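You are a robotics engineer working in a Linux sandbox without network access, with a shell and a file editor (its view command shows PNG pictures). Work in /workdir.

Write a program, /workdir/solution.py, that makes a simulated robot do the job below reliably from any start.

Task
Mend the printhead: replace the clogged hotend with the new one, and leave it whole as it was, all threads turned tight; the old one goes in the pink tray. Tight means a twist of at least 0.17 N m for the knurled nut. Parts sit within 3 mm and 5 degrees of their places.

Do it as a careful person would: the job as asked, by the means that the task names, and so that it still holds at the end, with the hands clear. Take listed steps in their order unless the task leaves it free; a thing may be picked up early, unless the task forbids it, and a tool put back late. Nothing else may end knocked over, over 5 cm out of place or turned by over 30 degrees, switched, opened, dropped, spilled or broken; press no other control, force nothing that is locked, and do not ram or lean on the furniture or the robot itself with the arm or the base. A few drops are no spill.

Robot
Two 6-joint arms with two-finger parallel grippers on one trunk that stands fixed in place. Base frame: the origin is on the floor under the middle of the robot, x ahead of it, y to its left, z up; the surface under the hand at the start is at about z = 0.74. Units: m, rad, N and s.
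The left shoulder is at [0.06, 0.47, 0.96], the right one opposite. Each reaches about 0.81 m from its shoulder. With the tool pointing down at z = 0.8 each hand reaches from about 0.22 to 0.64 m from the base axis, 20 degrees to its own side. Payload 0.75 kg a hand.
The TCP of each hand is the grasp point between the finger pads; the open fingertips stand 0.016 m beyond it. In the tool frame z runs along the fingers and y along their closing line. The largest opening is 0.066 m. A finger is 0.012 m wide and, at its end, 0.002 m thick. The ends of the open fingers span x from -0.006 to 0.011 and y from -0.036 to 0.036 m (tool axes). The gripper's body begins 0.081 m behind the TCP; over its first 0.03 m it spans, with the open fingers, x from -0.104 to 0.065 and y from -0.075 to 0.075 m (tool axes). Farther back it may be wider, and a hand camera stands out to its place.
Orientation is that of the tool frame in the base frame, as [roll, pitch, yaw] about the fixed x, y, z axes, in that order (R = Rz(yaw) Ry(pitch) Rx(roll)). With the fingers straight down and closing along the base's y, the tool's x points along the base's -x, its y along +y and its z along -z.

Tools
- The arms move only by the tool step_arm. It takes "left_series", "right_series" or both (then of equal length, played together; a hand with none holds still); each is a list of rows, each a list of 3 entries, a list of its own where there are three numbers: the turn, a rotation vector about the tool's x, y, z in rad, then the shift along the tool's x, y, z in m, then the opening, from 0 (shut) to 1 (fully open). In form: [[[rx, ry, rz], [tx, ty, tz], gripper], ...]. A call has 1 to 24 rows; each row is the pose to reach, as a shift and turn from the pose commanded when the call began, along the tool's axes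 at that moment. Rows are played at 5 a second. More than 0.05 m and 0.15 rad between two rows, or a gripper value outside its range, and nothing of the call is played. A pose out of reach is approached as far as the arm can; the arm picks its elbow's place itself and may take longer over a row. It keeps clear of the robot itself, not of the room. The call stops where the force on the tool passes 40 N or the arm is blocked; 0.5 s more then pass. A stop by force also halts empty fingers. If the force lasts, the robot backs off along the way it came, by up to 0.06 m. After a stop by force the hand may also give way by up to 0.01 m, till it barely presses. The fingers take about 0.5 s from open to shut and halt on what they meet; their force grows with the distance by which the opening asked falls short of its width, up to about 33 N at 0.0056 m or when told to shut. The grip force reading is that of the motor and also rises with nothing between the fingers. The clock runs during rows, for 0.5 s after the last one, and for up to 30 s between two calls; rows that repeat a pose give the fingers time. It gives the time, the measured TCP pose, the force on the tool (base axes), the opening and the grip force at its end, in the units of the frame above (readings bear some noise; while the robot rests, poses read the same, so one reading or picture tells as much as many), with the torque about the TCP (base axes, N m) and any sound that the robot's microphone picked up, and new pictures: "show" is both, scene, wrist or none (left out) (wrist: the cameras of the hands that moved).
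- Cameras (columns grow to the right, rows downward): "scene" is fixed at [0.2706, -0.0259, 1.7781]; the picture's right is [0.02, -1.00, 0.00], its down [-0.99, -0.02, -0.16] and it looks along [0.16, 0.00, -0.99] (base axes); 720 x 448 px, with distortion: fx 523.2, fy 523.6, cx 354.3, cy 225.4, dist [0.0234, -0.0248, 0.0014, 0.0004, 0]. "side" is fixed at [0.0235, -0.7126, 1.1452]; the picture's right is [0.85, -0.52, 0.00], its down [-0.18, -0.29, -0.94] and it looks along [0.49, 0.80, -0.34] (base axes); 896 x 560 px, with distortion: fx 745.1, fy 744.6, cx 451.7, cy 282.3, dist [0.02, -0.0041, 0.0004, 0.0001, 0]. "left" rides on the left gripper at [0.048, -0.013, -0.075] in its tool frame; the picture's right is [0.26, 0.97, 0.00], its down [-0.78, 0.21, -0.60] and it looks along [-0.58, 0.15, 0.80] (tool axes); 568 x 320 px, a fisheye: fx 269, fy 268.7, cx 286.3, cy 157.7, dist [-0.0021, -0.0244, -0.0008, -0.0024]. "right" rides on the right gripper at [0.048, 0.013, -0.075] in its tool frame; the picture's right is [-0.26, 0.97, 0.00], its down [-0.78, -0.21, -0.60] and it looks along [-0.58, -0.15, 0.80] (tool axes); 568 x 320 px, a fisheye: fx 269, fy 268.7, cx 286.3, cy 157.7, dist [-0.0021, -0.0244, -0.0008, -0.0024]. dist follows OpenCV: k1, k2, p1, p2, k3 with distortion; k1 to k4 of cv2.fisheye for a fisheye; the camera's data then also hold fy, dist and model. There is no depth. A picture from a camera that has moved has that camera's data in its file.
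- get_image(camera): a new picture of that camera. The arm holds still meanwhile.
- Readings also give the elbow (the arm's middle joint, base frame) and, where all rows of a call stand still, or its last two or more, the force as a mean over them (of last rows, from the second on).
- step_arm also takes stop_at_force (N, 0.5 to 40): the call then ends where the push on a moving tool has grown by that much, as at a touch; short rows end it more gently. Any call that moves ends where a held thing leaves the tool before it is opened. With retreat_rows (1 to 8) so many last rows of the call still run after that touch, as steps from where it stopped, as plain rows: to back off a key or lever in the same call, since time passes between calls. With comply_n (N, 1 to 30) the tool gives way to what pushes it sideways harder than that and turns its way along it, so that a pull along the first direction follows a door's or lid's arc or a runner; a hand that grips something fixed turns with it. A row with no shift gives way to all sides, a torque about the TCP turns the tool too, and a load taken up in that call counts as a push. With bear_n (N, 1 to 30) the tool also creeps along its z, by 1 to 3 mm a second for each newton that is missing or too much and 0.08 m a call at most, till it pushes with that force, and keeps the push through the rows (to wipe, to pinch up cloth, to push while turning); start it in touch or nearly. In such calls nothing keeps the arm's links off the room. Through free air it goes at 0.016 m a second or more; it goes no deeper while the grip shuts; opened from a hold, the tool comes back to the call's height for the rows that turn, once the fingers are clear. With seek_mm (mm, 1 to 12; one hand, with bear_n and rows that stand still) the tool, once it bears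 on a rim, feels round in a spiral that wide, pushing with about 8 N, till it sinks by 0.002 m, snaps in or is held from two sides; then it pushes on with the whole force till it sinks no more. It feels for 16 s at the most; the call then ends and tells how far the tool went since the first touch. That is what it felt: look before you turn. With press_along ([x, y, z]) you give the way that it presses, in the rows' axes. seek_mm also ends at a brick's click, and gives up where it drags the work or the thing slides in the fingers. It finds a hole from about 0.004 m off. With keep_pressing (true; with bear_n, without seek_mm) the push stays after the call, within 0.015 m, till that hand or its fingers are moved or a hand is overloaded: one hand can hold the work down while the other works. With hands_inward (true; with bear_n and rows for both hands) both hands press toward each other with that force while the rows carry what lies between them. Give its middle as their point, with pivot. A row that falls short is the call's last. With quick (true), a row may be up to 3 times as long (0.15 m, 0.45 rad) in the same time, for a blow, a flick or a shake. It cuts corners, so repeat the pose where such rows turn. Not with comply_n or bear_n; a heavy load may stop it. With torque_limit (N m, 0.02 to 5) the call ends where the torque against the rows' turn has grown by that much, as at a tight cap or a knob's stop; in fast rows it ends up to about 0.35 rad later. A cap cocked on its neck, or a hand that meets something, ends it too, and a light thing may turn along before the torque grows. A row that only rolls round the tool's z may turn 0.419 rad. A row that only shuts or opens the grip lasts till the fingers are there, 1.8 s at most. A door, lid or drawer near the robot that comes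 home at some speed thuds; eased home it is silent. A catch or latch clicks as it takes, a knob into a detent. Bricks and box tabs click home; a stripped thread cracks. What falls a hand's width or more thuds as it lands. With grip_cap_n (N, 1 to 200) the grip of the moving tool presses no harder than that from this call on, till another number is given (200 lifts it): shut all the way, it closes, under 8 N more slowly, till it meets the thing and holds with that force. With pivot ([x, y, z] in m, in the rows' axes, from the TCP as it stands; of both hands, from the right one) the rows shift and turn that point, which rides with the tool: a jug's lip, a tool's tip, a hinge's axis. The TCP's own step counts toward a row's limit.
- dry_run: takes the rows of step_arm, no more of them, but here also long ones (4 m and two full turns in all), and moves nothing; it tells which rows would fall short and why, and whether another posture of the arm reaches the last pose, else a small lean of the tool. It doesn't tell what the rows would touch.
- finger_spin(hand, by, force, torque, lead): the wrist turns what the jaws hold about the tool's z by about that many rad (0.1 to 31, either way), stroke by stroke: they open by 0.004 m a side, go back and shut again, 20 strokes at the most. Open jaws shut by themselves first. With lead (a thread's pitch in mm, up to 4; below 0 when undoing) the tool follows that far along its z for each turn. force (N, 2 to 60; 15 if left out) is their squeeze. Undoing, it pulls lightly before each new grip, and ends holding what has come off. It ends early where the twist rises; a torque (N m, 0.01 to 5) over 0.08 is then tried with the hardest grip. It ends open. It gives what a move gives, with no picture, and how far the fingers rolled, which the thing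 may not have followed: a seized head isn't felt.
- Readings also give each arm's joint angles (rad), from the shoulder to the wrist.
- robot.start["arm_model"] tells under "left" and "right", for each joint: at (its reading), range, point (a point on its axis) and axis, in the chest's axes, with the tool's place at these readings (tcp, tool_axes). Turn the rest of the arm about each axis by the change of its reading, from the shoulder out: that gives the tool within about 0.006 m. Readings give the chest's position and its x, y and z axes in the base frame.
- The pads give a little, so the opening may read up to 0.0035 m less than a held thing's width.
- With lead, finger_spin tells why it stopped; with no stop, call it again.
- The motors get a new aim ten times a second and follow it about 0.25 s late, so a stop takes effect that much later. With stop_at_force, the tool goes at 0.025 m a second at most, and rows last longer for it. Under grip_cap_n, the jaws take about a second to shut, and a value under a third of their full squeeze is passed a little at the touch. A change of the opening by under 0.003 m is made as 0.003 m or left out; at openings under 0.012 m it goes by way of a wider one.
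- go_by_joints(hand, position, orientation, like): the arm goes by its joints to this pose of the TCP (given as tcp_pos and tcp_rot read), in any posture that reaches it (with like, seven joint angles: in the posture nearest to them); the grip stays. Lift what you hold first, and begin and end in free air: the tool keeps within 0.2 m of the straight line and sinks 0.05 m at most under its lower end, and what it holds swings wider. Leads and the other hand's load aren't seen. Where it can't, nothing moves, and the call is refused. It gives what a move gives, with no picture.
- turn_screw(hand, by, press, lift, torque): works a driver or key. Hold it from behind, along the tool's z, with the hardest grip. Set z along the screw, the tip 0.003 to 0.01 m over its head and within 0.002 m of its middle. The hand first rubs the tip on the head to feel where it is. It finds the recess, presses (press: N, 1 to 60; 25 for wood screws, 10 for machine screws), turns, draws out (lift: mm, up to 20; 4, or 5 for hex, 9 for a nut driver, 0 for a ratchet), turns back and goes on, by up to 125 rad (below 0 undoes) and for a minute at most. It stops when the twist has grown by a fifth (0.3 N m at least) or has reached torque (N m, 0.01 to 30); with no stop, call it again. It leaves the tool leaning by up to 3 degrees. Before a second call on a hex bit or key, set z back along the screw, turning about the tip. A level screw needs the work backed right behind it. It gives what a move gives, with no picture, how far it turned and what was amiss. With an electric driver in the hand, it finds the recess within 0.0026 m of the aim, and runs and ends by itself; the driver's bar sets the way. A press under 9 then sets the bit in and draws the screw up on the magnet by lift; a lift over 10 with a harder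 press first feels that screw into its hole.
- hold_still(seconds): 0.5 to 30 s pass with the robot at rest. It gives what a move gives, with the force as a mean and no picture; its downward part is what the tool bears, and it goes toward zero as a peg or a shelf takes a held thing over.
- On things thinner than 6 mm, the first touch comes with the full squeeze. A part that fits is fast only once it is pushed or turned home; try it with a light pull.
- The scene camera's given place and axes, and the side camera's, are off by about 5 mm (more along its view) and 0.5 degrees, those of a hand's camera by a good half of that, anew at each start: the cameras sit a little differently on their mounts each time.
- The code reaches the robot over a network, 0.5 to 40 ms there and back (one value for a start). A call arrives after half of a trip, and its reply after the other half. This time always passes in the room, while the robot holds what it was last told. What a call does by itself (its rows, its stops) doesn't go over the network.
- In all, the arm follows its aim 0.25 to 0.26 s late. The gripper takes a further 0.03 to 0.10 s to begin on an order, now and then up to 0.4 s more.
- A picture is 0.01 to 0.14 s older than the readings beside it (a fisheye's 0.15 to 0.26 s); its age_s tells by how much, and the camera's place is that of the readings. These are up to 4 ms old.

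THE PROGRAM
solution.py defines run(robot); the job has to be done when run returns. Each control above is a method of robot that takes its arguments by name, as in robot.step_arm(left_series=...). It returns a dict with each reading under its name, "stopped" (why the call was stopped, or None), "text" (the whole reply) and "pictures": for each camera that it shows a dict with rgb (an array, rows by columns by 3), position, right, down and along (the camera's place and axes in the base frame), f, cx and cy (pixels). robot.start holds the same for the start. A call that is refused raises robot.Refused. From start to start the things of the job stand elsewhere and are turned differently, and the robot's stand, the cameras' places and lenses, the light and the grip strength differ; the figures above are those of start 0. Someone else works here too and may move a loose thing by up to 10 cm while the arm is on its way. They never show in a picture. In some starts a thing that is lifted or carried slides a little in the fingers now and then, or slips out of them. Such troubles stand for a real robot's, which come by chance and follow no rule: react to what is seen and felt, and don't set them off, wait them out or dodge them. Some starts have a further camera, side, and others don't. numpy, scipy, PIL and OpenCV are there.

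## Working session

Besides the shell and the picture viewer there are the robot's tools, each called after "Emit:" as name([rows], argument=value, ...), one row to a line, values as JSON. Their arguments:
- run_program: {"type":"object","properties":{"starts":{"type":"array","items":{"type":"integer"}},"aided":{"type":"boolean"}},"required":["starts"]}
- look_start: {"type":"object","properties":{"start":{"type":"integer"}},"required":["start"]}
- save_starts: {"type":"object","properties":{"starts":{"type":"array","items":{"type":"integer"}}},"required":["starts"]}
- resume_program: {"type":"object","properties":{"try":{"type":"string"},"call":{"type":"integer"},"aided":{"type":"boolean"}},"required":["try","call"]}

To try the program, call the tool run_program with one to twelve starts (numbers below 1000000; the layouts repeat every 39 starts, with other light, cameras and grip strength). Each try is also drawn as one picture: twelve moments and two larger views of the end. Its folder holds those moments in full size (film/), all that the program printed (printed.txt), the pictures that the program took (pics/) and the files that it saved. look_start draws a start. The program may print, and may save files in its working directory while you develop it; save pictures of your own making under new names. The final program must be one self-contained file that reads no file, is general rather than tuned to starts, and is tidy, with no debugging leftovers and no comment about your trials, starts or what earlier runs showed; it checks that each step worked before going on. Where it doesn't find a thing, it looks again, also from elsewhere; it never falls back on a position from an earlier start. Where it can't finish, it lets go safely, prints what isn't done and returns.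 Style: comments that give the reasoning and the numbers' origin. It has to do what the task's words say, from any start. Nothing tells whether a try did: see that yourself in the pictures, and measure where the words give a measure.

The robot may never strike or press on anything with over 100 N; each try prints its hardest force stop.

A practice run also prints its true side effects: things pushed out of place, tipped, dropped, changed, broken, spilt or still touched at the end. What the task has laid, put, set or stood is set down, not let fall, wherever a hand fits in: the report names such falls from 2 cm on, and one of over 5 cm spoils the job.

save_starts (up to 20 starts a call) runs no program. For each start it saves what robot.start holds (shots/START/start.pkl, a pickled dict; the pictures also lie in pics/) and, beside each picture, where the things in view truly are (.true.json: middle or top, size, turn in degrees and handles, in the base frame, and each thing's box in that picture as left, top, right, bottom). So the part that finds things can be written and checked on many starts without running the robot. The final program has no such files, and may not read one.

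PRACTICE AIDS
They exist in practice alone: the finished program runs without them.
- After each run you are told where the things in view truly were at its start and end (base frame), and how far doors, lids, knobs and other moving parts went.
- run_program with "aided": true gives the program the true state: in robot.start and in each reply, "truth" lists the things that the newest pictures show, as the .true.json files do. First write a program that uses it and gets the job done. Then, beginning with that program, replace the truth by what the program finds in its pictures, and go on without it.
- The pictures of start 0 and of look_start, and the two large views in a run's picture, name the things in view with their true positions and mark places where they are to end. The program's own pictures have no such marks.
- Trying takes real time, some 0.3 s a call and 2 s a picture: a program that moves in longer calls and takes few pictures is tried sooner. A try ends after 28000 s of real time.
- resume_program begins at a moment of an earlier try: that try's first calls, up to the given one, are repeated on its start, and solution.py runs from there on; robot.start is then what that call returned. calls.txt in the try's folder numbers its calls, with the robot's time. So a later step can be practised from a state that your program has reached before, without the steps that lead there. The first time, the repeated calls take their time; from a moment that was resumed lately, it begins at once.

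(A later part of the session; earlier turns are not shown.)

Emit:
run_program(starts=[20,0,31,55,76,58,64,42,83,129,207,311], aided=true)

```text
start 20: the program ran to its end; ended at 1049 s after 662 calls; force stops 0; side effects: none; picture: runs/032_start20/film.png
truly, at the start (base frame, m): printhead middle [0.424, 0.036, 0.781], turned -87.0 degrees; new hotend middle [0.46, 0.206, 0.761], turned 162.0 degrees; fan duct middle [0.376, 0.033, 0.801], turned -87.0 degrees; head cover middle [0.419, 0.035, 0.802], turned -87.0 degrees; clogged hotend middle [0.401, 0.034, 0.785], turned -87.0 degrees; pink tray top [0.353, -0.239, 0.753], turned -87.0 degrees; print head kit board middle [0.419, 0.035, 0.748], turned -87.0 degrees; scrap tray middle [0.353, -0.239, 0.759], turned -87.0 degrees; print head leaflet middle [0.737, 0.039, 0.873], turned -100.0 degrees
truly, at the end (base frame, m): printhead middle [0.426, 0.038, 0.781], turned -87.0 degrees; new hotend middle [0.404, 0.036, 0.785], turned -87.0 degrees; fan duct middle [0.379, 0.035, 0.801], turned -87.0 degrees; head cover middle [0.421, 0.037, 0.802], turned -87.0 degrees; clogged hotend middle [0.353, -0.236, 0.761], turned -57.0 degrees; pink tray top [0.354, -0.239, 0.753], turned -87.0 degrees; scrap tray middle [0.354, -0.239, 0.759], turned -87.0 degrees
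== finished call 662 t 1049 cpu 71 |  | troubles 1

start 0: the program ran to its end; ended at 1074 s after 677 calls; force stops 0; side effects: none; picture: runs/032_start0/film.png
truly, at the start (base frame, m): printhead middle [0.484, 0.057, 0.781], turned -91.0 degrees; new hotend middle [0.511, 0.248, 0.76], turned 171.0 degrees; clamp bar middle [0.479, 0.057, 0.798], turned -91.0 degrees; fan duct middle [0.436, 0.057, 0.801], turned -91.0 degrees; head cover middle [0.479, 0.057, 0.802], turned -91.0 degrees; clogged hotend middle [0.461, 0.057, 0.785], turned -91.0 degrees; pink tray top [0.394, -0.212, 0.753], turned -91.0 degrees; scrap tray middle [0.394, -0.212, 0.759], turned -91.0 degrees; print head kit board middle [0.479, 0.057, 0.748], turned -91.0 degrees
truly, at the end (base frame, m): printhead middle [0.484, 0.06, 0.781], turned -92.0 degrees; new hotend middle [0.461, 0.061, 0.785], turned -92.0 degrees; clamp bar middle [0.479, 0.061, 0.798], turned -92.0 degrees; fan duct middle [0.436, 0.062, 0.801], turned -92.0 degrees; head cover middle [0.479, 0.06, 0.802], turned -92.0 degrees; clogged hotend middle [0.393, -0.211, 0.761], turned -61.0 degrees; pink tray top [0.394, -0.212, 0.753], turned -91.0 degrees; scrap tray middle [0.394, -0.212, 0.759], turned -91.0 degrees
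== finished call 677 t 1074 cpu 88 |  | troubles 0

start 31: the program ran to its end; ended at 673 s after 448 calls; force stops 0; side effects: none; picture: runs/032_start31/film.png
truly, at the start (base frame, m): printhead middle [0.401, -0.009, 0.781], turned -89.0 degrees; new hotend middle [0.407, 0.178, 0.762], turned 47.0 degrees; fan duct middle [0.353, -0.01, 0.801], turned -89.0 degrees; head cover middle [0.396, -0.009, 0.802], turned -89.0 degrees; clogged hotend middle [0.378, -0.01, 0.785], turned -89.0 degrees; pink tray top [0.321, -0.281, 0.753], turned -89.0 degrees; print head kit board middle [0.396, -0.009, 0.748], turned -89.0 degrees; scrap tray middle [0.321, -0.281, 0.759], turned -89.0 degrees; print head leaflet middle [0.721, 0.048, 0.873], turned -104.0 degrees
truly, at the end (base frame, m): printhead middle [0.375, 0.03, 0.781], turned -90.0 degrees; new hotend middle [0.407, 0.178, 0.762], turned 46.0 degrees; clamp bar middle [0.38, 0.299, 0.753], turned -90.0 degrees; fan duct middle [0.432, 0.282, 0.757], turned -89.0 degrees; knurled nut middle [0.344, 0.139, 0.756], turned -105.0 degrees; knurled nut middle [0.275, 0.15, 0.756], turned -118.0 degrees; head cover middle [0.307, 0.268, 0.773], turned -90.0 degrees; clogged hotend middle [0.415, -0.08, 0.757], turned -60.0 degrees; pink tray top [0.321, -0.28, 0.753], turned -89.0 degrees; scrap tray middle [0.321, -0.28, 0.759], turned -89.0 degrees
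== 7 call 289 t 450 cpu 46: lay the clogged hotend in the tray |     446 r old 0.92/737 brd 0.82/107 head 0.78/454 | cam 0.8 0.2 w 0.85 m 429 | troubles 6

start 55: the program ran to its end; ended at 958 s after 605 calls; force stops 0; side effects: none; picture: runs/032_start55/film.png
truly, at the start (base frame, m): printhead middle [0.464, 0.219, 0.781], turned -87.0 degrees; new hotend middle [0.454, 0.386, 0.757], turned 22.0 degrees; clamp bar middle [0.459, 0.218, 0.798], turned -87.0 degrees; fan duct middle [0.416, 0.216, 0.801], turned -87.0 degrees; head cover middle [0.459, 0.218, 0.802], turned -87.0 degrees; clogged hotend middle [0.441, 0.217, 0.785], turned -87.0 degrees; pink tray top [0.394, -0.056, 0.753], turned -87.0 degrees; scrap tray middle [0.394, -0.056, 0.759], turned -87.0 degrees; print head kit board middle [0.459, 0.218, 0.748], turned -87.0 degrees
truly, at the end (base frame, m): printhead middle [0.464, 0.22, 0.781], turned -87.0 degrees; new hotend middle [0.441, 0.219, 0.785], turned -86.0 degrees; clamp bar middle [0.459, 0.22, 0.798], turned -87.0 degrees; fan duct middle [0.415, 0.218, 0.801], turned -87.0 degrees; head cover middle [0.459, 0.22, 0.802], turned -87.0 degrees; clogged hotend middle [0.394, -0.055, 0.761], turned 63.0 degrees; pink tray top [0.394, -0.056, 0.753], turned -87.0 degrees; print head kit board middle [0.459, 0.218, 0.748], turned -87.0 degrees
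== finished call 605 t 958 cpu 64 |  | troubles 0

start 76: the program ran to its end; ended at 976 s after 621 calls; force stops 0; side effects: none; picture: runs/032_start76/film.png
truly, at the start (base frame, m): printhead middle [0.482, 0.216, 0.781], turned -88.0 degrees; new hotend middle [0.472, 0.403, 0.759], turned 141.0 degrees; fan duct middle [0.434, 0.214, 0.801], turned -88.0 degrees; head cover middle [0.477, 0.215, 0.802], turned -88.0 degrees; clogged hotend middle [0.459, 0.215, 0.785], turned -88.0 degrees; pink tray top [0.405, -0.057, 0.753], turned -88.0 degrees; scrap tray middle [0.405, -0.057, 0.759], turned -88.0 degrees; print head kit board middle [0.477, 0.215, 0.748], turned -88.0 degrees
truly, at the end (base frame, m): printhead middle [0.482, 0.216, 0.781], turned -89.0 degrees; new hotend middle [0.459, 0.215, 0.785], turned -88.0 degrees; fan duct middle [0.434, 0.215, 0.801], turned -89.0 degrees; head cover middle [0.477, 0.216, 0.802], turned -89.0 degrees; clogged hotend middle [0.406, -0.053, 0.761], turned 62.0 degrees; pink tray top [0.405, -0.057, 0.753], turned -88.0 degrees; print head kit board middle [0.477, 0.215, 0.748], turned -88.0 degrees
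== finished call 621 t 976 cpu 64 |  | troubles 0

start 58: the program ran to its end; ended at 1159 s after 790 calls; force stops 0; side effects: none; picture: runs/032_start58/film.png
truly, at the start (base frame, m): printhead middle [0.466, 0.053, 0.781], turned -87.0 degrees; new hotend middle [0.372, 0.256, 0.761], turned 16.0 degrees; fan duct middle [0.418, 0.051, 0.801], turned -87.0 degrees; head cover middle [0.461, 0.053, 0.802], turned -87.0 degrees; clogged hotend middle [0.443, 0.052, 0.785], turned -87.0 degrees; pink tray top [0.394, -0.22, 0.753], turned -87.0 degrees; scrap tray middle [0.394, -0.22, 0.759], turned -87.0 degrees; print head kit board middle [0.461, 0.053, 0.748], turned -87.0 degrees
truly, at the end (base frame, m): printhead middle [0.465, 0.057, 0.781], turned -87.0 degrees; new hotend middle [0.442, 0.056, 0.785], turned -87.0 degrees; fan duct middle [0.417, 0.055, 0.801], turned -88.0 degrees; head cover middle [0.46, 0.057, 0.802], turned -87.0 degrees; clogged hotend middle [0.394, -0.219, 0.761], turned -57.0 degrees; pink tray top [0.394, -0.221, 0.753], turned -87.0 degrees; scrap tray middle [0.394, -0.221, 0.759], turned -87.0 degrees
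== finished call 790 t 1159 cpu 69 |  | troubles 1

start 64: the program ran to its end; ended at 1043 s after 657 calls; force stops 0; side effects: none; picture: runs/032_start64/film.png
truly, at the start (base frame, m): printhead middle [0.43, 0.015, 0.781], turned -90.0 degrees; new hotend middle [0.386, 0.225, 0.76], turned -74.0 degrees; fan duct middle [0.382, 0.015, 0.801], turned -90.0 degrees; head cover middle [0.425, 0.015, 0.802], turned -90.0 degrees; clogged hotend middle [0.407, 0.015, 0.785], turned -90.0 degrees; pink tray top [0.344, -0.255, 0.753], turned -90.0 degrees; scrap tray middle [0.344, -0.255, 0.759], turned -90.0 degrees; print head kit board middle [0.425, 0.015, 0.748], turned -90.0 degrees
truly, at the end (base frame, m): printhead middle [0.431, 0.017, 0.781], turned -90.0 degrees; new hotend middle [0.408, 0.018, 0.785], turned -90.0 degrees; fan duct middle [0.383, 0.017, 0.801], turned -91.0 degrees; head cover middle [0.426, 0.017, 0.802], turned -90.0 degrees; clogged hotend middle [0.345, -0.254, 0.761], turned -61.0 degrees; pink tray top [0.344, -0.255, 0.753], turned -90.0 degrees; scrap tray middle [0.344, -0.255, 0.759], turned -90.0 degrees
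== finished call 657 t 1043 cpu 63 |  | troubles 0

start 42: the program ran to its end; ended at 925 s after 580 calls; force stops 0; side effects: none; picture: runs/032_start42/film.png
truly, at the start (base frame, m): printhead middle [0.404, 0.118, 0.781], turned -90.0 degrees; new hotend middle [0.403, 0.312, 0.761], turned 145.0 degrees; fan duct middle [0.356, 0.118, 0.801], turned -90.0 degrees; head cover middle [0.399, 0.118, 0.802], turned -90.0 degrees; clogged hotend middle [0.381, 0.118, 0.785], turned -90.0 degrees; pink tray top [0.319, -0.152, 0.753], turned -90.0 degrees; scrap tray middle [0.319, -0.152, 0.759], turned -90.0 degrees; print head kit board middle [0.399, 0.118, 0.748], turned -90.0 degrees
truly, at the end (base frame, m): printhead middle [0.403, 0.119, 0.781], turned -90.0 degrees; new hotend middle [0.38, 0.119, 0.785], turned -90.0 degrees; fan duct middle [0.356, 0.12, 0.801], turned -91.0 degrees; head cover middle [0.398, 0.119, 0.802], turned -90.0 degrees; clogged hotend middle [0.318, -0.151, 0.761], turned -30.0 degrees; pink tray top [0.319, -0.152, 0.753], turned -90.0 degrees; scrap tray middle [0.319, -0.152, 0.759], turned -90.0 degrees; print head kit board middle [0.399, 0.118, 0.748], turned -90.0 degrees
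== finished call 580 t 925 cpu 72 |  | troubles 0

start 83: the program ran to its end; ended at 914 s after 593 calls; force stops 0; side effects: none; picture: runs/032_start83/film.png
truly, at the start (base frame, m): printhead middle [0.461, 0.077, 0.781], turned -93.0 degrees; new hotend middle [0.376, 0.309, 0.757], turned 122.0 degrees; clamp bar middle [0.456, 0.078, 0.798], turned -93.0 degrees; fan duct middle [0.413, 0.08, 0.801], turned -93.0 degrees; head cover middle [0.456, 0.078, 0.802], turned -93.0 degrees; clogged hotend middle [0.438, 0.079, 0.785], turned -93.0 degrees; pink tray top [0.361, -0.188, 0.753], turned -93.0 degrees; scrap tray middle [0.361, -0.188, 0.759], turned -93.0 degrees; print head kit board middle [0.456, 0.078, 0.748], turned -93.0 degrees
truly, at the end (base frame, m): printhead middle [0.455, 0.08, 0.781], turned -96.0 degrees; new hotend middle [0.432, 0.082, 0.785], turned -95.0 degrees; clamp bar middle [0.451, 0.079, 0.798], turned -96.0 degrees; fan duct middle [0.408, 0.085, 0.801], turned -96.0 degrees; head cover middle [0.45, 0.08, 0.802], turned -96.0 degrees; clogged hotend middle [0.362, -0.187, 0.761], turned -34.0 degrees; pink tray top [0.362, -0.188, 0.753], turned -93.0 degrees; scrap tray middle [0.362, -0.188, 0.759], turned -93.0 degrees
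== finished call 593 t 914 cpu 63 |  | troubles 0

start 129: the program ran to its end; ended at 1004 s after 607 calls; force stops 0; side effects: none; picture: runs/032_start129/film.png
truly, at the start (base frame, m): printhead middle [0.418, 0.08, 0.781], turned -89.0 degrees; new hotend middle [0.295, 0.283, 0.76], turned -69.0 degrees; fan duct middle [0.37, 0.079, 0.801], turned -89.0 degrees; head cover middle [0.413, 0.08, 0.802], turned -89.0 degrees; clogged hotend middle [0.395, 0.08, 0.785], turned -89.0 degrees; pink tray top [0.34, -0.192, 0.753], turned -89.0 degrees; scrap tray middle [0.34, -0.192, 0.759], turned -89.0 degrees; print head kit board middle [0.413, 0.08, 0.748], turned -89.0 degrees
truly, at the end (base frame, m): printhead middle [0.42, 0.079, 0.781], turned -89.0 degrees; new hotend middle [0.397, 0.078, 0.785], turned -88.0 degrees; fan duct middle [0.373, 0.078, 0.801], turned -89.0 degrees; head cover middle [0.415, 0.079, 0.802], turned -88.0 degrees; clogged hotend middle [0.34, -0.192, 0.761], turned -59.0 degrees; pink tray top [0.341, -0.192, 0.753], turned -89.0 degrees; scrap tray middle [0.341, -0.192, 0.759], turned -89.0 degrees
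== finished call 607 t 1004 cpu 83 |  | troubles 0

start 207: the program ran to its end; ended at 1059 s after 693 calls; force stops 1, the hardest at 40 N; side effects: none; picture: runs/032_start207/film.png
truly, at the start (base frame, m): printhead middle [0.418, 0.081, 0.781], turned -89.0 degrees; new hotend middle [0.294, 0.283, 0.76], turned -69.0 degrees; fan duct middle [0.37, 0.079, 0.801], turned -89.0 degrees; head cover middle [0.413, 0.08, 0.802], turned -89.0 degrees; clogged hotend middle [0.395, 0.08, 0.785], turned -89.0 degrees; pink tray top [0.34, -0.191, 0.753], turned -89.0 degrees; print head kit board middle [0.413, 0.08, 0.748], turned -89.0 degrees; scrap tray middle [0.34, -0.191, 0.759], turned -89.0 degrees
truly, at the end (base frame, m): printhead middle [0.418, 0.09, 0.781], turned -88.0 degrees; new hotend middle [0.395, 0.089, 0.785], turned -88.0 degrees; fan duct middle [0.371, 0.088, 0.801], turned -88.0 degrees; head cover middle [0.413, 0.09, 0.802], turned -88.0 degrees; clogged hotend middle [0.341, -0.19, 0.761], turned -59.0 degrees; pink tray top [0.341, -0.192, 0.753], turned -89.0 degrees; scrap tray middle [0.341, -0.192, 0.759], turned -89.0 degrees
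== finished call 693 t 1059 cpu 72 |  | troubles 2

start 311: the program ran to its end; ended at 1336 s after 711 calls; force stops 0; side effects: none; picture: runs/032_start311/film.png
truly, at the start (base frame, m): printhead middle [0.426, 0.101, 0.781], turned -91.0 degrees; new hotend middle [0.396, 0.326, 0.757], turned -55.0 degrees; fan duct middle [0.378, 0.102, 0.801], turned -91.0 degrees; head cover middle [0.421, 0.101, 0.802], turned -91.0 degrees; clogged hotend middle [0.403, 0.101, 0.785], turned -91.0 degrees; pink tray top [0.336, -0.167, 0.753], turned -91.0 degrees; scrap tray middle [0.336, -0.167, 0.759], turned -91.0 degrees; print head kit board middle [0.421, 0.101, 0.748], turned -91.0 degrees
truly, at the end (base frame, m): printhead middle [0.425, 0.103, 0.781], turned -91.0 degrees; new hotend middle [0.402, 0.103, 0.785], turned -91.0 degrees; fan duct middle [0.377, 0.103, 0.801], turned -91.0 degrees; head cover middle [0.42, 0.103, 0.802], turned -91.0 degrees; clogged hotend middle [0.336, -0.167, 0.761], turned -32.0 degrees; pink tray top [0.336, -0.167, 0.753], turned -91.0 degrees; scrap tray middle [0.336, -0.167, 0.759], turned -91.0 degrees
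== finished call 711 t 1336 cpu 313 |  | troubles 3
```

```bash
cd /workdir; for d in runs/032_*; do echo "## $d"; awk '/^==/{s=$2} /!!/{print s": "$0} /heard/&&!/pop|snap/{print s": "$0} /found/&&s>1{print s": "$0}' $d/log.txt | cut -c1-170; done; sed -n '/^== 7/,$p' runs/032_start31/log.txt | grep -vE "^    [0-9]+ [lrs] |settle" | cut -c1-200 | head -30
```

```text
## runs/032_start0
7:   306 found clogged hotend 0.94 [180.9 -49.4  -0.3   1.3   1.8 -19.1]
## runs/032_start129
7:   252 found clogged hotend 0.84 [107.9 -19.3   0.   -0.   -0.  155.5]
## runs/032_start20
3:   59 !! the fingers closed to 33 mm on the fan duct 
3:   65 found fan duct 0.90 [ -0.5 -42.9  44.    0.    0.   -0.1]
## runs/032_start207
5:   151 !! the left arm was stopped: stopped in row 1 (left hand): the force on the tool passed its limit at 40 N (the readings are from after the stop); the commanded p
8:   328 !! the new hotend does not sit in its place 
## runs/032_start31
3:   59 !! the fingers closed to 33 mm on the fan duct 
3:   65 found fan duct 0.89 [ -0.8 -42.9  44.   -0.    0.    0.2]
7:   329 !! something lies where the clogged hotend was to go 
7:   336 !! something lies where the clogged hotend was to go 
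7:   369 !! something lies where the clogged hotend was to go 
7:   405 !! something lies where the clogged hotend was to go 
7:   436 !! something lies where the clogged hotend was to go 
## runs/032_start311
1:   70 !! the new hotend was not found 
4:   208 !! something lies where the left nut was to go 
8:   361 found new hotend 0.86 [-235.4  -16.9    5.4   -1.7    5.6   37.6]
10:   421 found left nut 0.49 [-279.3   41.4   -0.     0.    -0.   -83.9]
10:   428 found left nut 0.82 [-278.8   42.8   -0.     0.    -0.   -89.7]
10:   432 found left nut 0.69 [-280.    39.8    0.6   -0.5    4.1  -90.6]
10:   443 !! the left nut or its seat is not seen well enough 
10:   458 found left nut 0.46 [-122.5   -0.3   -0.     0.    -0.   -87.8]
## runs/032_start42
## runs/032_start55
9:   319 found clamp bar 0.83 [-292.6 -105.8   -0.     0.    -0.    -0.3]
## runs/032_start58
13:   638 found fan duct 0.88 [-330.5   45.6    0.6   -2.1    1.6   -0.4]
13:   711 !! the fan duct does not go into its place 
## runs/032_start64
## runs/032_start76
## runs/032_start83
== 7 call 289 t 450 cpu 46: lay the clogged hotend in the tray
  289 meeting 12.39 [ 89.3 -74.6   0.    0.    0.  -31. ]
  297 slot clogged hotend 1
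  302 slot clogged hotend 2
  325 place clogged hotend 0.11 [262.3 -61.8   4.   -0.    0.   29.9]
   [329] stopped in row 5 (right hand): the force on the tool changed by as much as was asked; the commanded pose now lies on the row's line, as far along as the tool got
  329 !! something lies where the clogged hotend was to go 
  331 place clogged hotend 176.02 [  44.4 -119.     0.     0.     0.   120. ]
   [336] stopped in row 6 (right hand): the force on the tool changed by as much as was asked; the commanded pose now lies on the row's line, as far along as the tool got
  336 !! something lies where the clogged hotend was to go 
  338 place clogged hotend 186.81 [ 64.6  20.7   0.    0.    0.  121. ]
  365 place clogged hotend 0.11 [262.6 -61.6   4.    0.    0.   29.9]
   [369] stopped in row 6 (right hand): the force on the tool changed by as much as was asked; the commanded pose now lies on the row's line, as far along as the tool got
  369 !! something lies where the clogged hotend was to go 
  371 place clogged hotend 182.50 [60.8 35.5  0.   0.  -0.  30.9]
  401 place clogged hotend 0.11 [262.3 -61.4   4.    0.    0.   29.9]
   [405] stopped in row 6 (right hand): the force on the tool changed by as much as was asked; the commanded pose now lies on the row's line, as far along as the tool got
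  405 !! something lies where the clogged hotend was to go 
  407 place clogged hotend 185.18 [ 60.6 -14.7   0.    0.   -0.   31.6]
  432 place clogged hotend 0.12 [262.1 -61.3   4.    0.    0.   29.8]
   [436] stopped in row 6 (right hand): the force on the tool changed by as much as was asked; the commanded pose now lies on the row's line, as far along as the tool got
  436 !! something lies where the clogged hotend was to go 
Traceback (most recent call last):
  File "solution.py", line 2008, in run
    (job.attempt(step) if hasattr(job, 'attempt') else step()); compare(job)
     ~~~~~~~~~~~^^^^^^
  File "solution.py", line 1902, in attempt
    raise trouble
  File "solution.py", line 1898, in attempt
    return step()
```

```bash
cd /workdir; for d in runs/032_*; do echo -n "$d: "; awk '/^==/{if(l)printf "| "; l=0} /^== /{s=$2} /tight /{n++; p=$6; l=1; next} {if(n){printf "%d:%s ", n,p}; n=0}' $d/log.txt; echo; done; grep -h "carried\|slid " runs/032_*/log.txt | cut -c1-100 | head -40
```

```text
runs/032_start0: 7:0.28 | 5:0.29 | 
runs/032_start129: 6:0.33 | 11:0.30 | 
runs/032_start20: 6:0.29 | 6:0.35 | 
runs/032_start207: 1:0.18 1:0.22 1:0.21 1:0.22 1:0.21 1:0.21 1:0.21 1:0.21 1:0.23 1:0.26 1:0.31 | 1:0.13 1:0.17 1:0.20 1:0.28 1:0.28 | 
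runs/032_start31: 
runs/032_start311: 4:0.29 | 6:0.30 | 
runs/032_start42: 6:0.32 | 7:0.32 | 
runs/032_start55: 6:0.32 | 14:0.30 | 
runs/032_start58: 12:0.31 | 20:0.28 | 
runs/032_start64: 15:0.28 | 14:0.31 | 
runs/032_start76: 8:0.33 | 4:0.31 | 
runs/032_start83: 6:0.31 | 7:0.31 | 
  100 carried [ 4.  -3.8 -1.  -1.6 -1.2  0.7] [ -7.    5.4 -16.5]
  105 slid [-4.2 -3.6  0.  -0.  -0.  -0.7]
  610 carried [ 0.8 -0.5 -1.2 -1.8 -1.9  0.2] [-24.   22.3  -4.5]
  615 slid [-0.7 -0.9  0.  -0.  -0.  -0.6]
  95 carried [ 3.7 -4.1 -1.6 -1.5 -1.2  0.1] [ -9.4   9.2 -17.3]
  100 slid [-4.6 -3.2  0.  -0.  -0.  -0.1]
  601 carried [ 0.1 -0.3 -0.8 -1.8 -1.5 -0.2] [-7.3  9.6 -6.2]
  606 slid [-0.9  0.1  0.  -0.  -0.   0.1]
  636 carried [ 0.2 -4.1 -5.  -1.1 -0.8 -0.1] [ -9.    8.8 -17.5]
  641 slid [-6.4 -1.9 -0.  -0.   0.   0.2]
  93 carried [ 0.8 -3.4 -0.9 -1.3 -0.3  0.4] [  9. -12. -16.]
  98 slid [-3.9 -1.   0.   0.  -0.  -0.9]
  82 carried [ 2.2 -3.2 -0.6 -1.6 -0.8  0.2] [  6.3  -5.1 -14.2]
  87 slid [-3.9 -2.9  0.  -0.   0.  -0.3]
  624 carried [ 1.8 -1.4 -1.  -2.  -2.1  0.4] [-19.1  17.9  -3.6]
  629 slid [-2.9 -1.7 -0.  -0.   0.   0.1]
  74 carried [ 1.3 -3.  -0.9 -1.4 -0.6 -0.1] [  2.3  -1.6 -14.5]
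  79 slid [-3.7 -1.5  0.   0.   0.  -0. ]
  587 carried [ 0.9 -0.2 -0.5 -2.  -1.8  0.3] [-20.8  22.5  -1.7]
  592 slid [-1.5 -1.4  0.   0.   0.   0.1]
```

```bash
cd /workdir; f(){ awk -v a=$2 -v b=$3 '{n=$1; gsub(/[\[\]]/,"",n)} n+0>=a && n+0<=b' runs/032_start$1/log.txt | cut -c1-${4:-190}; }; f 20 50 70; echo; f 207 140 156; echo; f 207 312 340; python3 dev/sv.py 32,20 "[56,63]" 1 2
```

```text
    51 l cov 0.76/440 [-0.5  1.9 -0.   0.  -0.   0.1] nR 0.64/38 bar 0.69/66 old 0.53/87 duct 0.93/495 brd 0.98/255 head 0.77/523 | cam 1.5 0.4 w 0.80 m 804
    53 l cov 0.56/149 nR 0.58/70 bar 0.45/22 old 0.50/77 duct 0.87/511 brd 0.90/173 head 0.70/425 | cam 0.6 0.1 w 0.71 m 641
  57 settle 4 [-3.3  1.   0.9 -0.5  0.5  0. ] [ 0.6 -1.6  4.  -0.9 -0.2 -0.1]
  59 !! the fingers closed to 33 mm on the fan duct 
    63 l new 0.65/185 nL 0.79/195 nR 0.75/197 bar 0.67/91 old 0.34/103 brd 0.89/349 head 0.77/1042 [ 1.6  0.8  0.  -0.  -0.   0. ] | cam 2.6 0.0 w 0.72 m 849
    65 l tray 0.71/40 new 0.47/202 nL 0.77/103 nR 0.73/198 bar 0.72/136 old 0.27/78 brd 0.84/281 head 0.78/857 | cam 0.8 0.1 w 0.67 m 790
  65 found fan duct 0.90 [ -0.5 -42.9  44.    0.    0.   -0.1]
  65 seat fan duct [ 0.4 -0.4 -0.   0.  -0.  -0.1]
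    67 l cov 0.84/448 [-0.2  1.9 -0.  -0.  -0.   0.1] nR 0.92/47 bar 0.69/66 old 0.57/134 duct 0.94/545 brd 0.97/253 head 0.80/559 [-1.1 -1.1  0.   0.   0.   0. ] | cam 1.7 0.2 w 0.83 m 876
    69 l cov 0.55/168 nR 0.60/65 bar 0.54/29 old 0.59/86 duct 0.88/531 brd 0.93/178 head 0.67/409 | cam 0.8 0.1 w 0.72 m 673

    142 l new 0.80/538 cov 0.87/45 duct 0.85/430 nL 0.66/161 brd 0.88/163 head 1.00/36 | cam 0.3 0.1 w 0.80 m 654
    145 l new 0.32/184 duct 0.83/440 nL 0.96/260 bar 0.66/166 old 0.58/182 nR 0.74/179 brd 0.80/268 head 0.70/849 | cam 1.4 0.6 w 0.68 m 1065
    147 l new 0.55/146 cov 0.49/48 duct 0.83/399 nL 0.96/253 bar 0.91/221 old 0.53/108 nR 0.62/161 brd 0.75/172 head 0.66/643 | cam 0.9 0.2 w 0.71 m 1061
  148 regrip [19.   7.5  7.1 -1.  -1.5 -0. ] [  0.   -0.2   0.1  -8.7 -13.9   3. ]
   [151] stops so far: 1, the hardest at 40 N | stopped in row 1 (left hand): the force on the tool passed its limit at 40 N (the readings are from after the stop); the commanded pose is now
  151 !! the left arm was stopped: stopped in row 1 (left hand): the force on the tool passed its limit at 40 N (the readings are from after the stop); the commanded pose is now the measured
   [152] stops so far: 1, the hardest at 40 N
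   [153] stops so far: 1, the hardest at 40 N
   [154] stops so far: 1, the hardest at 40 N
   [155] stops so far: 1, the hardest at 40 N
    156 l tray 0.39/7 cov 0.91/808 duct 0.85/317 [ 1.2  1.   0.   0.  -0.  -0.1] nR 0.77/205 bar 0.56/111 old 0.59/178 brd 0.84/369 head 0.86/1219 [10.  -5.2  0.  -0.   0.   2.9] | cam 3.1 0

   [312] stops so far: 1, the hardest at 40 N
   [313] stops so far: 1, the hardest at 40 N
    314 l cov 0.24/24 duct 0.90/539 nL 0.86/232 nR 0.86/226 [-0.6 -2.1  0.   0.   0.   0. ] new 0.67/563 [-0.4 -1.6 -0.2  1.3 -1.   0.3] brd 0.72/173 head 0.78/755 [-1.   1.8 -0.  -0.   0.  
   [315] stops so far: 1, the hardest at 40 N
    316 l duct 0.89/526 nL 0.87/236 nR 0.83/218 [-0.9 -2.6  0.  -0.   0.  -0. ] new 0.78/642 brd 0.70/136 head 0.75/656 | cam 1.1 0.1 w 0.79 m 920
   [317] stops so far: 1, the hardest at 40 N
   [318] stops so far: 1, the hardest at 40 N
   [319] stops so far: 1, the hardest at 40 N
   [320] stops so far: 1, the hardest at 40 N
   [321] stops so far: 1, the hardest at 40 N
   [322] stops so far: 1, the hardest at 40 N
  322 settle 6 [-0.5 -2.5  3.9 -0.7  0.4  0.3] [ 0.6 -0.5  3.4  0.   0.4  0.1]
   [323] stops so far: 1, the hardest at 40 N
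  323 insert 0 [ 0.6  1.   2.2  0.3  0.  -0.3]
    324 l cov 0.13/2 duct 0.87/515 nL 0.87/212 nR 0.85/223 [-1.1 -1.9  0.  -0.   0.  -0. ] new 0.80/521 brd 0.76/140 head 0.73/637 | cam 0.2 0.1 w 0.79 m 929
  324 inserted [ 0.2  1.2  2.2  0.6  0.3 -0.2]
   [325] stops so far: 1, the hardest at 40 N
   [326] stops so far: 1, the hardest at 40 N
   [327] stops so far: 1, the hardest at 40 N
    328 l cov 0.04/1 duct 0.97/582 nL 0.74/201 nR 0.90/239 [-0.8 -1.6  0.   0.   0.  -0. ] new 0.53/325 [-0.4  0.2  2.9 -0.7 -0.9 -0.7] brd 0.81/171 head 0.78/806 | cam 0.5 0.1 w 0.76 m 922
  328 seat new hotend [ 0.2  0.4  5.4  1.5 -0.2 -1. ]
  328 !! the new hotend does not sit in its place 
   [329] stops so far: 1, the hardest at 40 N
   [330] stops so far: 1, the hardest at 40 N
   [331] stops so far: 1, the hardest at 40 N
    332 l tray 0.39/11 new 0.71/547 [-2.5  2.4  0.   0.   0.   1.3] cov 0.93/831 duct 0.87/276 brd 0.84/368 head 0.86/1468 | cam 1.4 0.8 w 0.84 m 844
   [333] stops so far: 1, the hardest at 40 N
    334 l cov 0.57/94 duct 0.94/576 nL 0.58/155 nR 0.87/238 [-0.2 -1.9  0.   0.   0.  -0. ] new 0.96/693 [-0.5  0.5 -5.1  0.5  2.4  0.3] brd 0.79/218 head 0.81/1097 | cam 1.3 0.7 w 0.83 m 10
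   [335] stops so far: 1, the hardest at 40 N
    336 l cov 0.06/2 duct 0.92/544 nL 0.88/238 nR 0.84/222 [-0.7 -1.7  0.  -0.   0.   0. ] new 0.91/748 [ 0.2  0.4 -1.1 -0.4 -0.9 -0.2] brd 0.74/148 head 0.76/790 | cam 1.1 0.2 w 0.83 m 971
   [337] stops so far: 1, the hardest at 40 N
   [338] stops so far: 1, the hardest at 40 N
   [339] stops so far: 1, the hardest at 40 N
   [340] stops so far: 1, the hardest at 40 N
  340 settle 4 [-0.7 -1.7 -1.  -0.8 -0.9 -0. ] [-1.   0.6 -0.8 -0.2 -0.8 -0.1]
```

View /workdir/v/a.png

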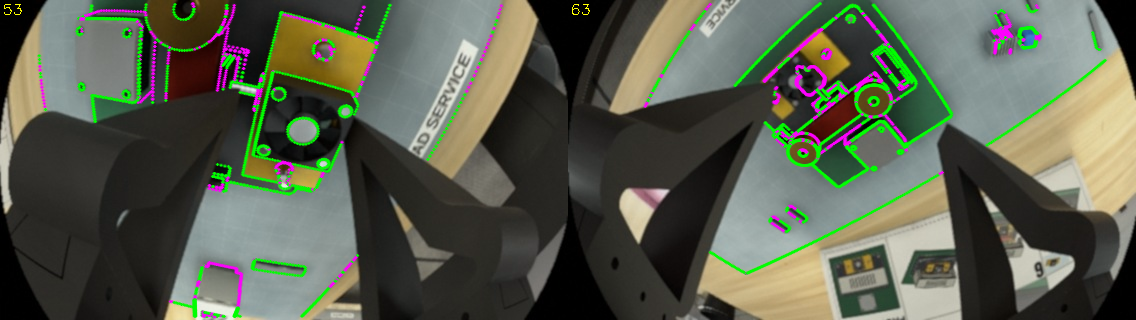

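```bash
cd /workdir; f(){ awk -v a=$2 -v b=$3 '{n=$1; gsub(/[\[\]]/,"",n)} n+0>=a && n+0<=b || /truth/&&p{print} {p=(n+0>=a&&n+0<=b)}' runs/032_start$1/log.txt | grep -v "stops so far" | cut -c1-${4:-150}; }; f 311 1 84 130| head -48; echo; f 311 200 222; echo; f 311 415 470; python3 dev/sv.py 32,311 "[4,9,12,208,421,443]" .8 3
```

```text
  3 found printhead 0.85 [429.  103.    0.    0.    0.  -90.6]
    4 s head 0.90/920 [-1.9 -1.   0.  -0.  -0.  -0.2] brd 0.95/1106 [-3.  -2.9  0.   0.   0.  -0.3] | cam 5.9 0.2 w 0.92 m 369
  4 found tray 0.77 [270.9 -78.4   0.   -0.   -0.  179.8]
  4 found new hotend 0.26 [-205.6   34.7    0.     0.    -0.    79.6]
   truth new hotend [-224.4  -28.9    8. ] 36/0; fan duct [ -0.2 -43.   52. ] 0/0; head cover [ 0.1  0.  53. ] 0/0; clogged hotend
    6 l tray 0.77/36 [-1.2 -0.9  0.   0.  -0.   0.3] new 0.16/77 cov 0.98/1025 duct 0.89/600 old 1.00/13 brd 0.93/391 head 0.90/67
    9 l cov 0.92/70 duct 0.65/117 old 1.00/12 brd 0.90/207 head 0.90/234 [-0.3 -2.8  0.  -0.  -0.   0.3] | cam 3.3 0.4 w 0.82 m 51
    11 s head 0.87/890 brd 0.88/1026 | cam 2.0 0.1 w 0.87 m 350
  11 slot new hotend 2
  11 slot new hotend 2
  11 found new hotend 0.28 [-213.1  -72.4   10.9 -126.5    1.6  127. ]
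    13 l brd 0.83/283 head 0.89/39 [ 0.1 -1.8  0.   0.   0.  -0.5] | cam 1.8 0.3 w 0.80 m 202
    15 l brd 0.82/280 head 0.83/29 | cam 0.6 0.1 w 0.78 m 189
    17 l brd 0.83/179 head 0.84/51 | cam 1.9 0.2 w 0.78 m 192
    20 l cov 0.99/254 duct 0.83/45 old 0.56/27 brd 0.86/357 head 0.80/194 | cam 1.7 0.4 w 0.85 m 578
  20 found new hotend 0.50 [-185.2  -65.2   17.9  114.8  -15.2 -123.8]
  20 seat new hotend [-187.   -66.1  -10.1  114.8  -15.2 -123.8]
    25 l new 0.10/66 [ 5.  -2.6 -1.5  0.9  1.2  1.5] brd 0.70/127 | cam 1.7 0.4 w 0.23 m 96
    25 l new 0.05/21 [ 5.9  0.  -2.1 -0.2  2.2 -0.4] brd 0.69/124 | cam 2.8 0.2 w 0.25 m 86
    25 l new 0.07/45 [ 6.8 -2.4 -2.1  4.6 -2.9 -1.7] brd 0.69/125 | cam 2.8 0.3 w 0.20 m 89
    28 l brd 0.87/305 head 0.63/86 | cam 0.8 0.8 w 0.77 m 227
    30 s head 0.87/896 brd 0.75/868 | cam 2.8 0.0 w 0.80 m 324
  30 slot new hotend 2
  30 found new hotend 0.31 [-215.1  -69.5   10.9 -123.1    8.8  123.1]
    32 l brd 0.83/269 head 0.82/33 | cam 0.7 0.2 w 0.78 m 193
  32 slot new hotend 1
  32 found new hotend 0.48 [-155.5   12.    20.1 -127.4   38.8  118. ]
  32 seat new hotend [-158.7   10.8   -7.9 -127.6   38.7  118.1]
    34 l cov 0.97/57 duct 0.83/243 old 1.00/12 brd 0.88/235 head 0.88/282 | cam 1.0 0.2 w 0.85 m 586
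    36 s head 0.88/907 brd 0.78/901 | cam 2.5 0.1 w 0.82 m 332
  36 slot new hotend 2
  36 slot new hotend 2
  36 found new hotend 0.29 [-209.9  -71.5   10.9 -127.     0.7  127.2]
    38 l brd 0.85/274 head 0.89/39 | cam 1.5 0.2 w 0.81 m 205
    40 l brd 0.80/274 head 0.78/21 | cam 0.8 0.4 w 0.76 m 177
    42 l brd 0.85/183 head 0.83/52 | cam 1.2 0.2 w 0.79 m 199
    44 l cov 0.99/244 duct 0.86/67 old 0.51/28 brd 0.87/363 head 0.81/192 | cam 1.5 0.3 w 0.85 m 601
    46 l cov 0.95/327 duct 0.70/89 brd 0.88/221 head 0.65/111 | cam 0.6 0.3 w 0.82 m 500
    50 l tray 0.55/23 cov 0.94/597 duct 0.85/459 old 0.72/50 brd 0.83/300 head 0.83/430 | cam 1.7 0.2 w 0.85 m 741
    54 l cov 1.00/553 duct 1.00/2 brd 0.99/149 head 0.79/393 | cam 1.2 0.3 w 0.89 m 508
    58 l tray 0.62/93 cov 0.97/571 duct 0.77/236 old 0.52/32 brd 0.88/221 head 0.87/391 | cam 0.9 0.2 w 0.85 m 773
    62 l tray 0.68/70 cov 1.00/102 brd 0.89/194 head 0.90/172 [ 0.3  1.8  0.   0.  -0.  -0.1] | cam 2.7 0.3 w 0.85 m 477
    66 l tray 0.83/180 [-0.7 -1.9  0.  -0.   0.   0.1] brd 0.90/192 | cam 1.4 0.4 w 0.82 m 322
    70 l tray 0.93/114 brd 0.86/179 | cam 1.9 0.1 w 0.84 m 261
  70 !! the new hotend was not found 
    74 l tray 0.53/20 cov 0.99/936 duct 0.90/575 old 0.86/12 brd 0.93/427 head 0.87/684 | cam 3.4 0.7 w 0.91 m 759
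    76 l tray 0.53/17 cov 0.99/935 duct 0.90/575 old 0.86/12 brd 0.93/426 head 0.82/642 | cam 0.4 0.2 w 0.90 m 747
    79 l brd 0.85/276 head 0.91/40 [-0.4 -1.9  0.   0.   0.  -0.4] | cam 1.2 0.4 w 0.81 m 206

    201 l new 0.11/30 cov 0.45/63 duct 0.82/96 [ 0.2  1.7  0.  -0.   0.   0.2] nR 0.75/49 bar 0.33/38 old 0.69/180 nL 0.68/172 brd 0.87/201 head 0.78/
  201 lifted [ 0.6 -0.1 13.1 -0.2  1.1 -0.6]
    203 l new 0.11/31 cov 0.44/66 duct 0.72/102 nR 0.88/44 bar 0.37/55 old 0.57/150 nL 0.72/181 brd 0.89/208 head 0.74/477 | cam 0.4 0.1 w 0.60 m 706
  203 place left nut 7.11 [-230.   -50.     0.     0.     0.    -0.5]
    207 l new 0.00/1 duct 1.00/15 [ 0.7  1.8  0.   0.  -0.  -0.2] nL 0.52/132 brd 0.81/128 | cam 1.5 0.6 w 0.40 m 187
    207 l new 0.00/1 duct 1.00/19 [ 0.8  1.7  0.   0.  -0.  -0.2] nL 0.51/128 [-0.4  0.3 -0.5 -0.2  1.4  1.6] brd 0.82/128 | cam 1.5 0.7 w 0.39 m 188
    207 l new 0.00/1 duct 1.00/19 [ 0.8  1.7  0.  -0.  -0.  -0.2] nL 0.51/128 [-0.4  0.3 -0.5 -0.2  1.4  1.6] brd 0.82/128 | cam 1.5 0.7 w 0.39 m 188
   [208] stopped in row 5 (left hand): the force on the tool changed by as much as was asked; the commanded pose now lies on the row's line, as far al
  208 !! something lies where the left nut was to go 
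    210 l duct 0.73/54 [ 1.3  2.   0.   0.  -0.  -0. ] nL 0.70/177 brd 0.75/137 | cam 0.6 0.1 w 0.47 m 266
    210 l duct 0.75/56 [ 1.2  1.7 -0.  -0.   0.  -0.1] nL 0.67/169 [-0.6  0.9 -0.6 -0.6  0.6  2.4] brd 0.76/141 | cam 1.4 0.6 w 0.46 m 262
    210 l duct 0.73/55 [ 1.2  1.6  0.   0.   0.  -0.1] nL 0.67/169 [-0.6  0.9 -0.6 -0.6  0.6  2.4] brd 0.77/142 | cam 1.6 0.6 w 0.46 m 262
  210 place left nut 8.54 [-280.    40.     0.    -0.     0.    -0.2]
    212 l nL 0.48/123 brd 0.88/185 | cam 0.6 0.3 w 0.53 m 221
    212 l nL 0.54/140 [-0.3  0.2 -0.3 -3.9  1.   2.2] brd 0.89/188 | cam 0.7 0.3 w 0.56 m 243
    212 l nL 0.54/140 [-0.3  0.2 -0.3 -3.9  1.   2.2] brd 0.89/188 | cam 0.7 0.3 w 0.56 m 243
    216 l nL 0.58/144 brd 0.90/194 | cam 0.4 0.2 w 0.57 m 258
    216 l nL 0.59/148 [ 1.5 -0.6  0.   0.   0.  -3.7] brd 0.89/193 | cam 1.0 0.1 w 0.58 m 260
    216 l nL 0.57/143 [ 1.5 -0.6 -0.  -0.  -0.  -1.5] brd 0.89/193 | cam 1.0 0.1 w 0.57 m 255
    220 l tray 0.46/12 cov 0.77/704 nL 0.53/134 nR 0.75/196 bar 0.60/125 old 0.46/145 brd 0.87/384 head 0.80/1106 [ 1.1  1.3  0.  -0.   0.   0.4] | ca
   truth new hotend [-223.5  -27.9    8. ] 37/0; knurled nut [-278.7   42.1    7. ] 40/0; clogged hotend [ -0.6 -18.   36. ] 0/0
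    222 l new 0.08/44 duct 0.55/11 [ 0.4  2.4  0.   0.   0.  -0.1] nL 0.50/131 [ 0.4 -1.7  0.   0.   0.  -0. ] bar 0.88/224 old 0.62/185 nR 0.80/193 b

    418 l new 0.63/116 cov 0.73/417 nR 0.92/33 bar 0.59/117 nL 0.40/99 brd 0.82/185 head 0.58/400 | cam 2.4 1.2 w 0.63 m 625
    418 l new 0.62/114 cov 0.73/419 nR 0.92/33 bar 0.58/116 nL 0.48/116 brd 0.82/185 head 0.57/399 | cam 2.4 1.2 w 0.63 m 637
    418 l new 0.60/111 cov 0.62/380 [ 0.1  5.1  0.   0.  -0.  -0.3] nR 0.97/33 bar 0.59/119 nL 0.45/111 [ 0.5 -0.3  0.   0.   0.  -4.3] brd 0.73/166 h
    421 l cov 0.54/60 nR 0.76/170 [-0.2  1.7  0.  -0.  -0.  -0. ] brd 0.79/162 head 0.73/91 | cam 0.6 0.7 w 0.70 m 355
  421 found left nut 0.49 [-279.3   41.4   -0.     0.    -0.   -83.9]
  421 seat left nut [-247.7   37.6  -53.    -0.    -0.   -83.2]
    423 l new 0.48/38 cov 0.74/463 bar 0.95/157 nL 0.40/95 brd 0.81/208 head 0.56/306 [ 0.4  1.6  0.   0.  -0.  -0.1] | cam 0.3 0.6 w 0.66 m 627
    423 l new 0.49/41 cov 0.76/482 [-0.5 -1.6 -0.  -0.   0.   0.1] bar 0.95/158 nL 0.43/104 [-0.2 -1.6  0.  -0.   0.  -4.4] brd 0.73/185 head 0.57/311
    423 l new 0.52/43 cov 0.60/352 [ 6.2 -2.9 -0.  -0.   0.   0. ] bar 0.95/155 nL 0.04/11 [20.3  5.   0.   0.   0.  -0.7] brd 0.66/144 head 0.54/289 
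    426 l cov 0.56/63 nR 0.71/158 [-0.3  1.7  0.  -0.   0.  -0. ] brd 0.84/169 head 0.73/91 | cam 0.5 0.5 w 0.71 m 356
    428 s head 0.87/1235 brd 0.90/1049 | cam 1.1 0.1 w 0.88 m 355
  428 found left nut 0.82 [-278.8   42.8   -0.     0.    -0.   -89.7]
    430 l cov 0.62/69 nR 0.78/171 [ 0.2  1.5  0.  -0.  -0.   0. ] brd 0.82/164 head 0.68/86 | cam 0.6 0.4 w 0.72 m 368
    432 l cov 0.72/339 duct 0.74/340 [ 0.2  2.1  0.  -0.   0.   1.3] nR 0.59/156 [-2.   0.8  0.   0.   0.   0. ] brd 0.82/240 head 0.77/30 | cam 1.2 0
  432 found left nut 0.69 [-280.    39.8    0.6   -0.5    4.1  -90.6]
  432 seat left nut [-247.6   36.   -52.4   -0.6    4.1  -89.9]
    435 l new 0.46/35 cov 0.78/484 nR 0.77/43 bar 0.82/23 nL 0.55/135 [ 2.5 -1.1 -4.4  1.7  3.4 -0.3] brd 0.76/164 head 0.46/218 | cam 0.6 0.2 w 0.63 
    437 l cov 0.39/32 [ 2.8 -0.3  0.   0.   0.   0.2] nR 0.65/52 nL 0.55/139 [-0.5 -0.1  1.2 -0.6 -0.9 -0.3] brd 0.71/89 head 1.00/13 | cam 0.6 0.3 w 
    437 l cov 0.38/31 [ 2.4 -0.8  0.  -0.   0.   0.1] nR 0.65/52 nL 0.55/138 [-0.5 -1.   0.6 -0.7 -1.3 -1. ] brd 0.74/93 head 1.00/13 | cam 1.7 0.6 w 
    437 l cov 0.23/21 [ 1.5  0.6 -0.   0.  -0.  -1.1] nR 0.56/44 nL 0.13/33 [-0.7 -0.7 -2.  -4.8 -6.2  1.5] brd 0.11/16 head 1.00/15 | cam 6.2 1.4 w 0
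  438 settle 1 [-0.5  1.5  1.6 -0.7 -0.6 -0.4] [-0.4  1.   1.7 -0.8 -0.6  0. ]
    443 l new 0.75/191 nR 0.52/139 bar 0.64/134 nL 0.41/103 brd 0.80/210 head 0.71/615 | cam 1.1 0.5 w 0.64 m 647
    443 l new 0.73/187 nR 0.52/137 bar 0.64/135 nL 0.52/126 [-1.4  0.1  4.3  2.6 -4.8 -0.9] brd 0.80/211 head 0.71/614 | cam 1.2 0.5 w 0.65 m 663
    443 l new 0.75/195 nR 0.52/138 bar 0.63/132 nL 0.52/126 [-1.3  0.1  4.2  2.2 -5.1 -0.8] brd 0.80/212 head 0.71/616 | cam 1.3 1.6 w 0.65 m 669
  443 !! the left nut or its seat is not seen well enough 
    445 l new 0.85/225 cov 0.13/11 [ 1.5 -0.3  0.   0.  -0.  -0.2] nR 0.58/160 bar 0.62/150 nL 0.44/110 [-0.4  0.1  1.1  0.3 -2.2 -0.1] brd 0.85/258 h
    445 l new 0.84/223 cov 0.19/16 [ 2.6 -0.9  0.   0.  -0.  -0.6] nR 0.59/162 bar 0.62/150 nL 0.51/123 [ 0.2  0.3  0.6  2.6 -5.3 -1.4] brd 0.87/263 h
    445 l new 0.84/223 cov 0.23/18 [ 3.6 -1.1  0.   0.  -0.  -0.9] nR 0.59/163 bar 0.61/147 nL 0.52/125 [ 0.3  0.3  0.5  2.6 -5.3 -1.5] brd 0.86/260 h
  445 place left nut 13.55 [-120.     0.     0.    -0.    -0.    -0.7]
    448 l new 0.90/43 cov 0.78/287 nR 0.51/135 bar 0.57/51 nL 0.44/110 brd 0.75/50 head 0.59/248 | cam 1.8 0.2 w 0.61 m 498
    448 l new 0.88/43 cov 0.78/287 nR 0.50/131 bar 0.61/54 nL 0.49/119 [ 0.5  0.1 -0.3  3.5 -1.2 -2. ] brd 0.74/50 head 0.63/263 | cam 2.3 0.5 w 0.62 
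    448 l cov 0.20/45 [-1.9 -1.2  0.   0.  -0.  -0.7] nR 0.03/6 nL 0.41/102 [ 0.9  0.3 -0.9  1.8 -1.2 -0.9] brd 0.36/27 head 0.21/85 | cam 2.7 0.7 w 0
    452 l new 0.92/56 cov 0.74/417 nR 0.52/138 bar 0.56/39 nL 0.55/132 brd 0.79/57 head 0.74/230 | cam 1.1 0.4 w 0.67 m 558
    455 l tray 0.41/13 new 0.74/250 cov 0.65/587 nL 0.92/227 bar 0.67/174 brd 0.82/349 head 0.81/1204 [-0.9  1.3  0.  -0.  -0.  -0.2] | cam 1.0 0.4 w 
    458 l tray 0.65/68 [ 1.2 -1.7 -0.  -0.  -0.  -0.5] new 0.59/198 cov 0.88/590 duct 0.73/118 [1.4 2.2 0.  0.  0.  0. ] bar 0.79/259 old 0.73/94 [ 0.
    458 l tray 0.66/69 [ 1.2 -1.5 -0.  -0.  -0.  -0.5] new 0.64/219 cov 0.88/590 duct 0.73/118 [1.3 2.2 0.  0.  0.  0. ] bar 0.75/242 old 0.74/90 [ 0.
    458 l tray 0.67/72 [ 1.1 -1.7  0.   0.   0.  -0.4] new 0.62/212 cov 0.88/587 duct 0.73/118 [1.5 2.3 0.  0.  0.  0. ] bar 0.82/272 old 0.77/90 [ 0.
  458 found left nut 0.46 [-122.5   -0.3   -0.     0.    -0.   -87.8]
    460 l tray 0.67/70 [ 2.2 -1.   0.   0.   0.  -0.6] new 0.50/133 cov 0.89/588 duct 0.79/166 [1.3 2.  0.  0.  0.  0.2] bar 0.81/261 old 0.82/111 nL 
    460 l tray 0.68/73 [ 2.2 -0.9 -0.   0.   0.  -0.6] new 0.50/138 cov 0.90/587 duct 0.79/167 [1.4 2.  0.  0.  0.  0.2] bar 0.80/260 old 0.82/112 nL 
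    460 l tray 0.68/73 [ 2.2 -1.  -0.   0.   0.  -0.6] new 0.50/134 cov 0.90/588 duct 0.78/163 [ 1.4  2.1  0.  -0.   0.   0.2] bar 0.81/262 old 0.80/1
    462 l new 0.53/115 cov 0.86/327 duct 0.92/49 [2.  1.6 0.  0.  0.  0.2] bar 0.77/71 nL 0.46/118 brd 0.94/30 head 0.55/361 | cam 0.5 0.3 w 0.63 m 52
    462 l new 0.52/117 cov 0.85/326 duct 0.89/49 [ 2.   1.5  0.   0.  -0.   0.2] bar 0.68/59 nL 0.51/130 [-0.7 -0.   0.  -0.   0.  -8.9] brd 0.91/29 h
    462 l tray 1.00/1 new 0.30/21 cov 0.09/15 duct 0.25/13 nL 0.00/0 brd 0.18/14 head 0.10/47 | cam 1.9 3.6 w 0.11 m 19
    467 l new 0.89/244 cov 0.31/16 [ 4.  -0.7  0.   0.  -0.  -1.1] nR 0.53/140 bar 0.68/143 nL 0.51/127 brd 0.86/231 head 0.75/664 | cam 0.7 0.6 w 0.7
    469 l new 0.80/190 cov 0.04/1 nR 0.55/146 bar 0.47/101 nL 0.58/144 brd 0.72/179 head 0.70/552 | cam 0.7 0.1 w 0.64 m 632
```

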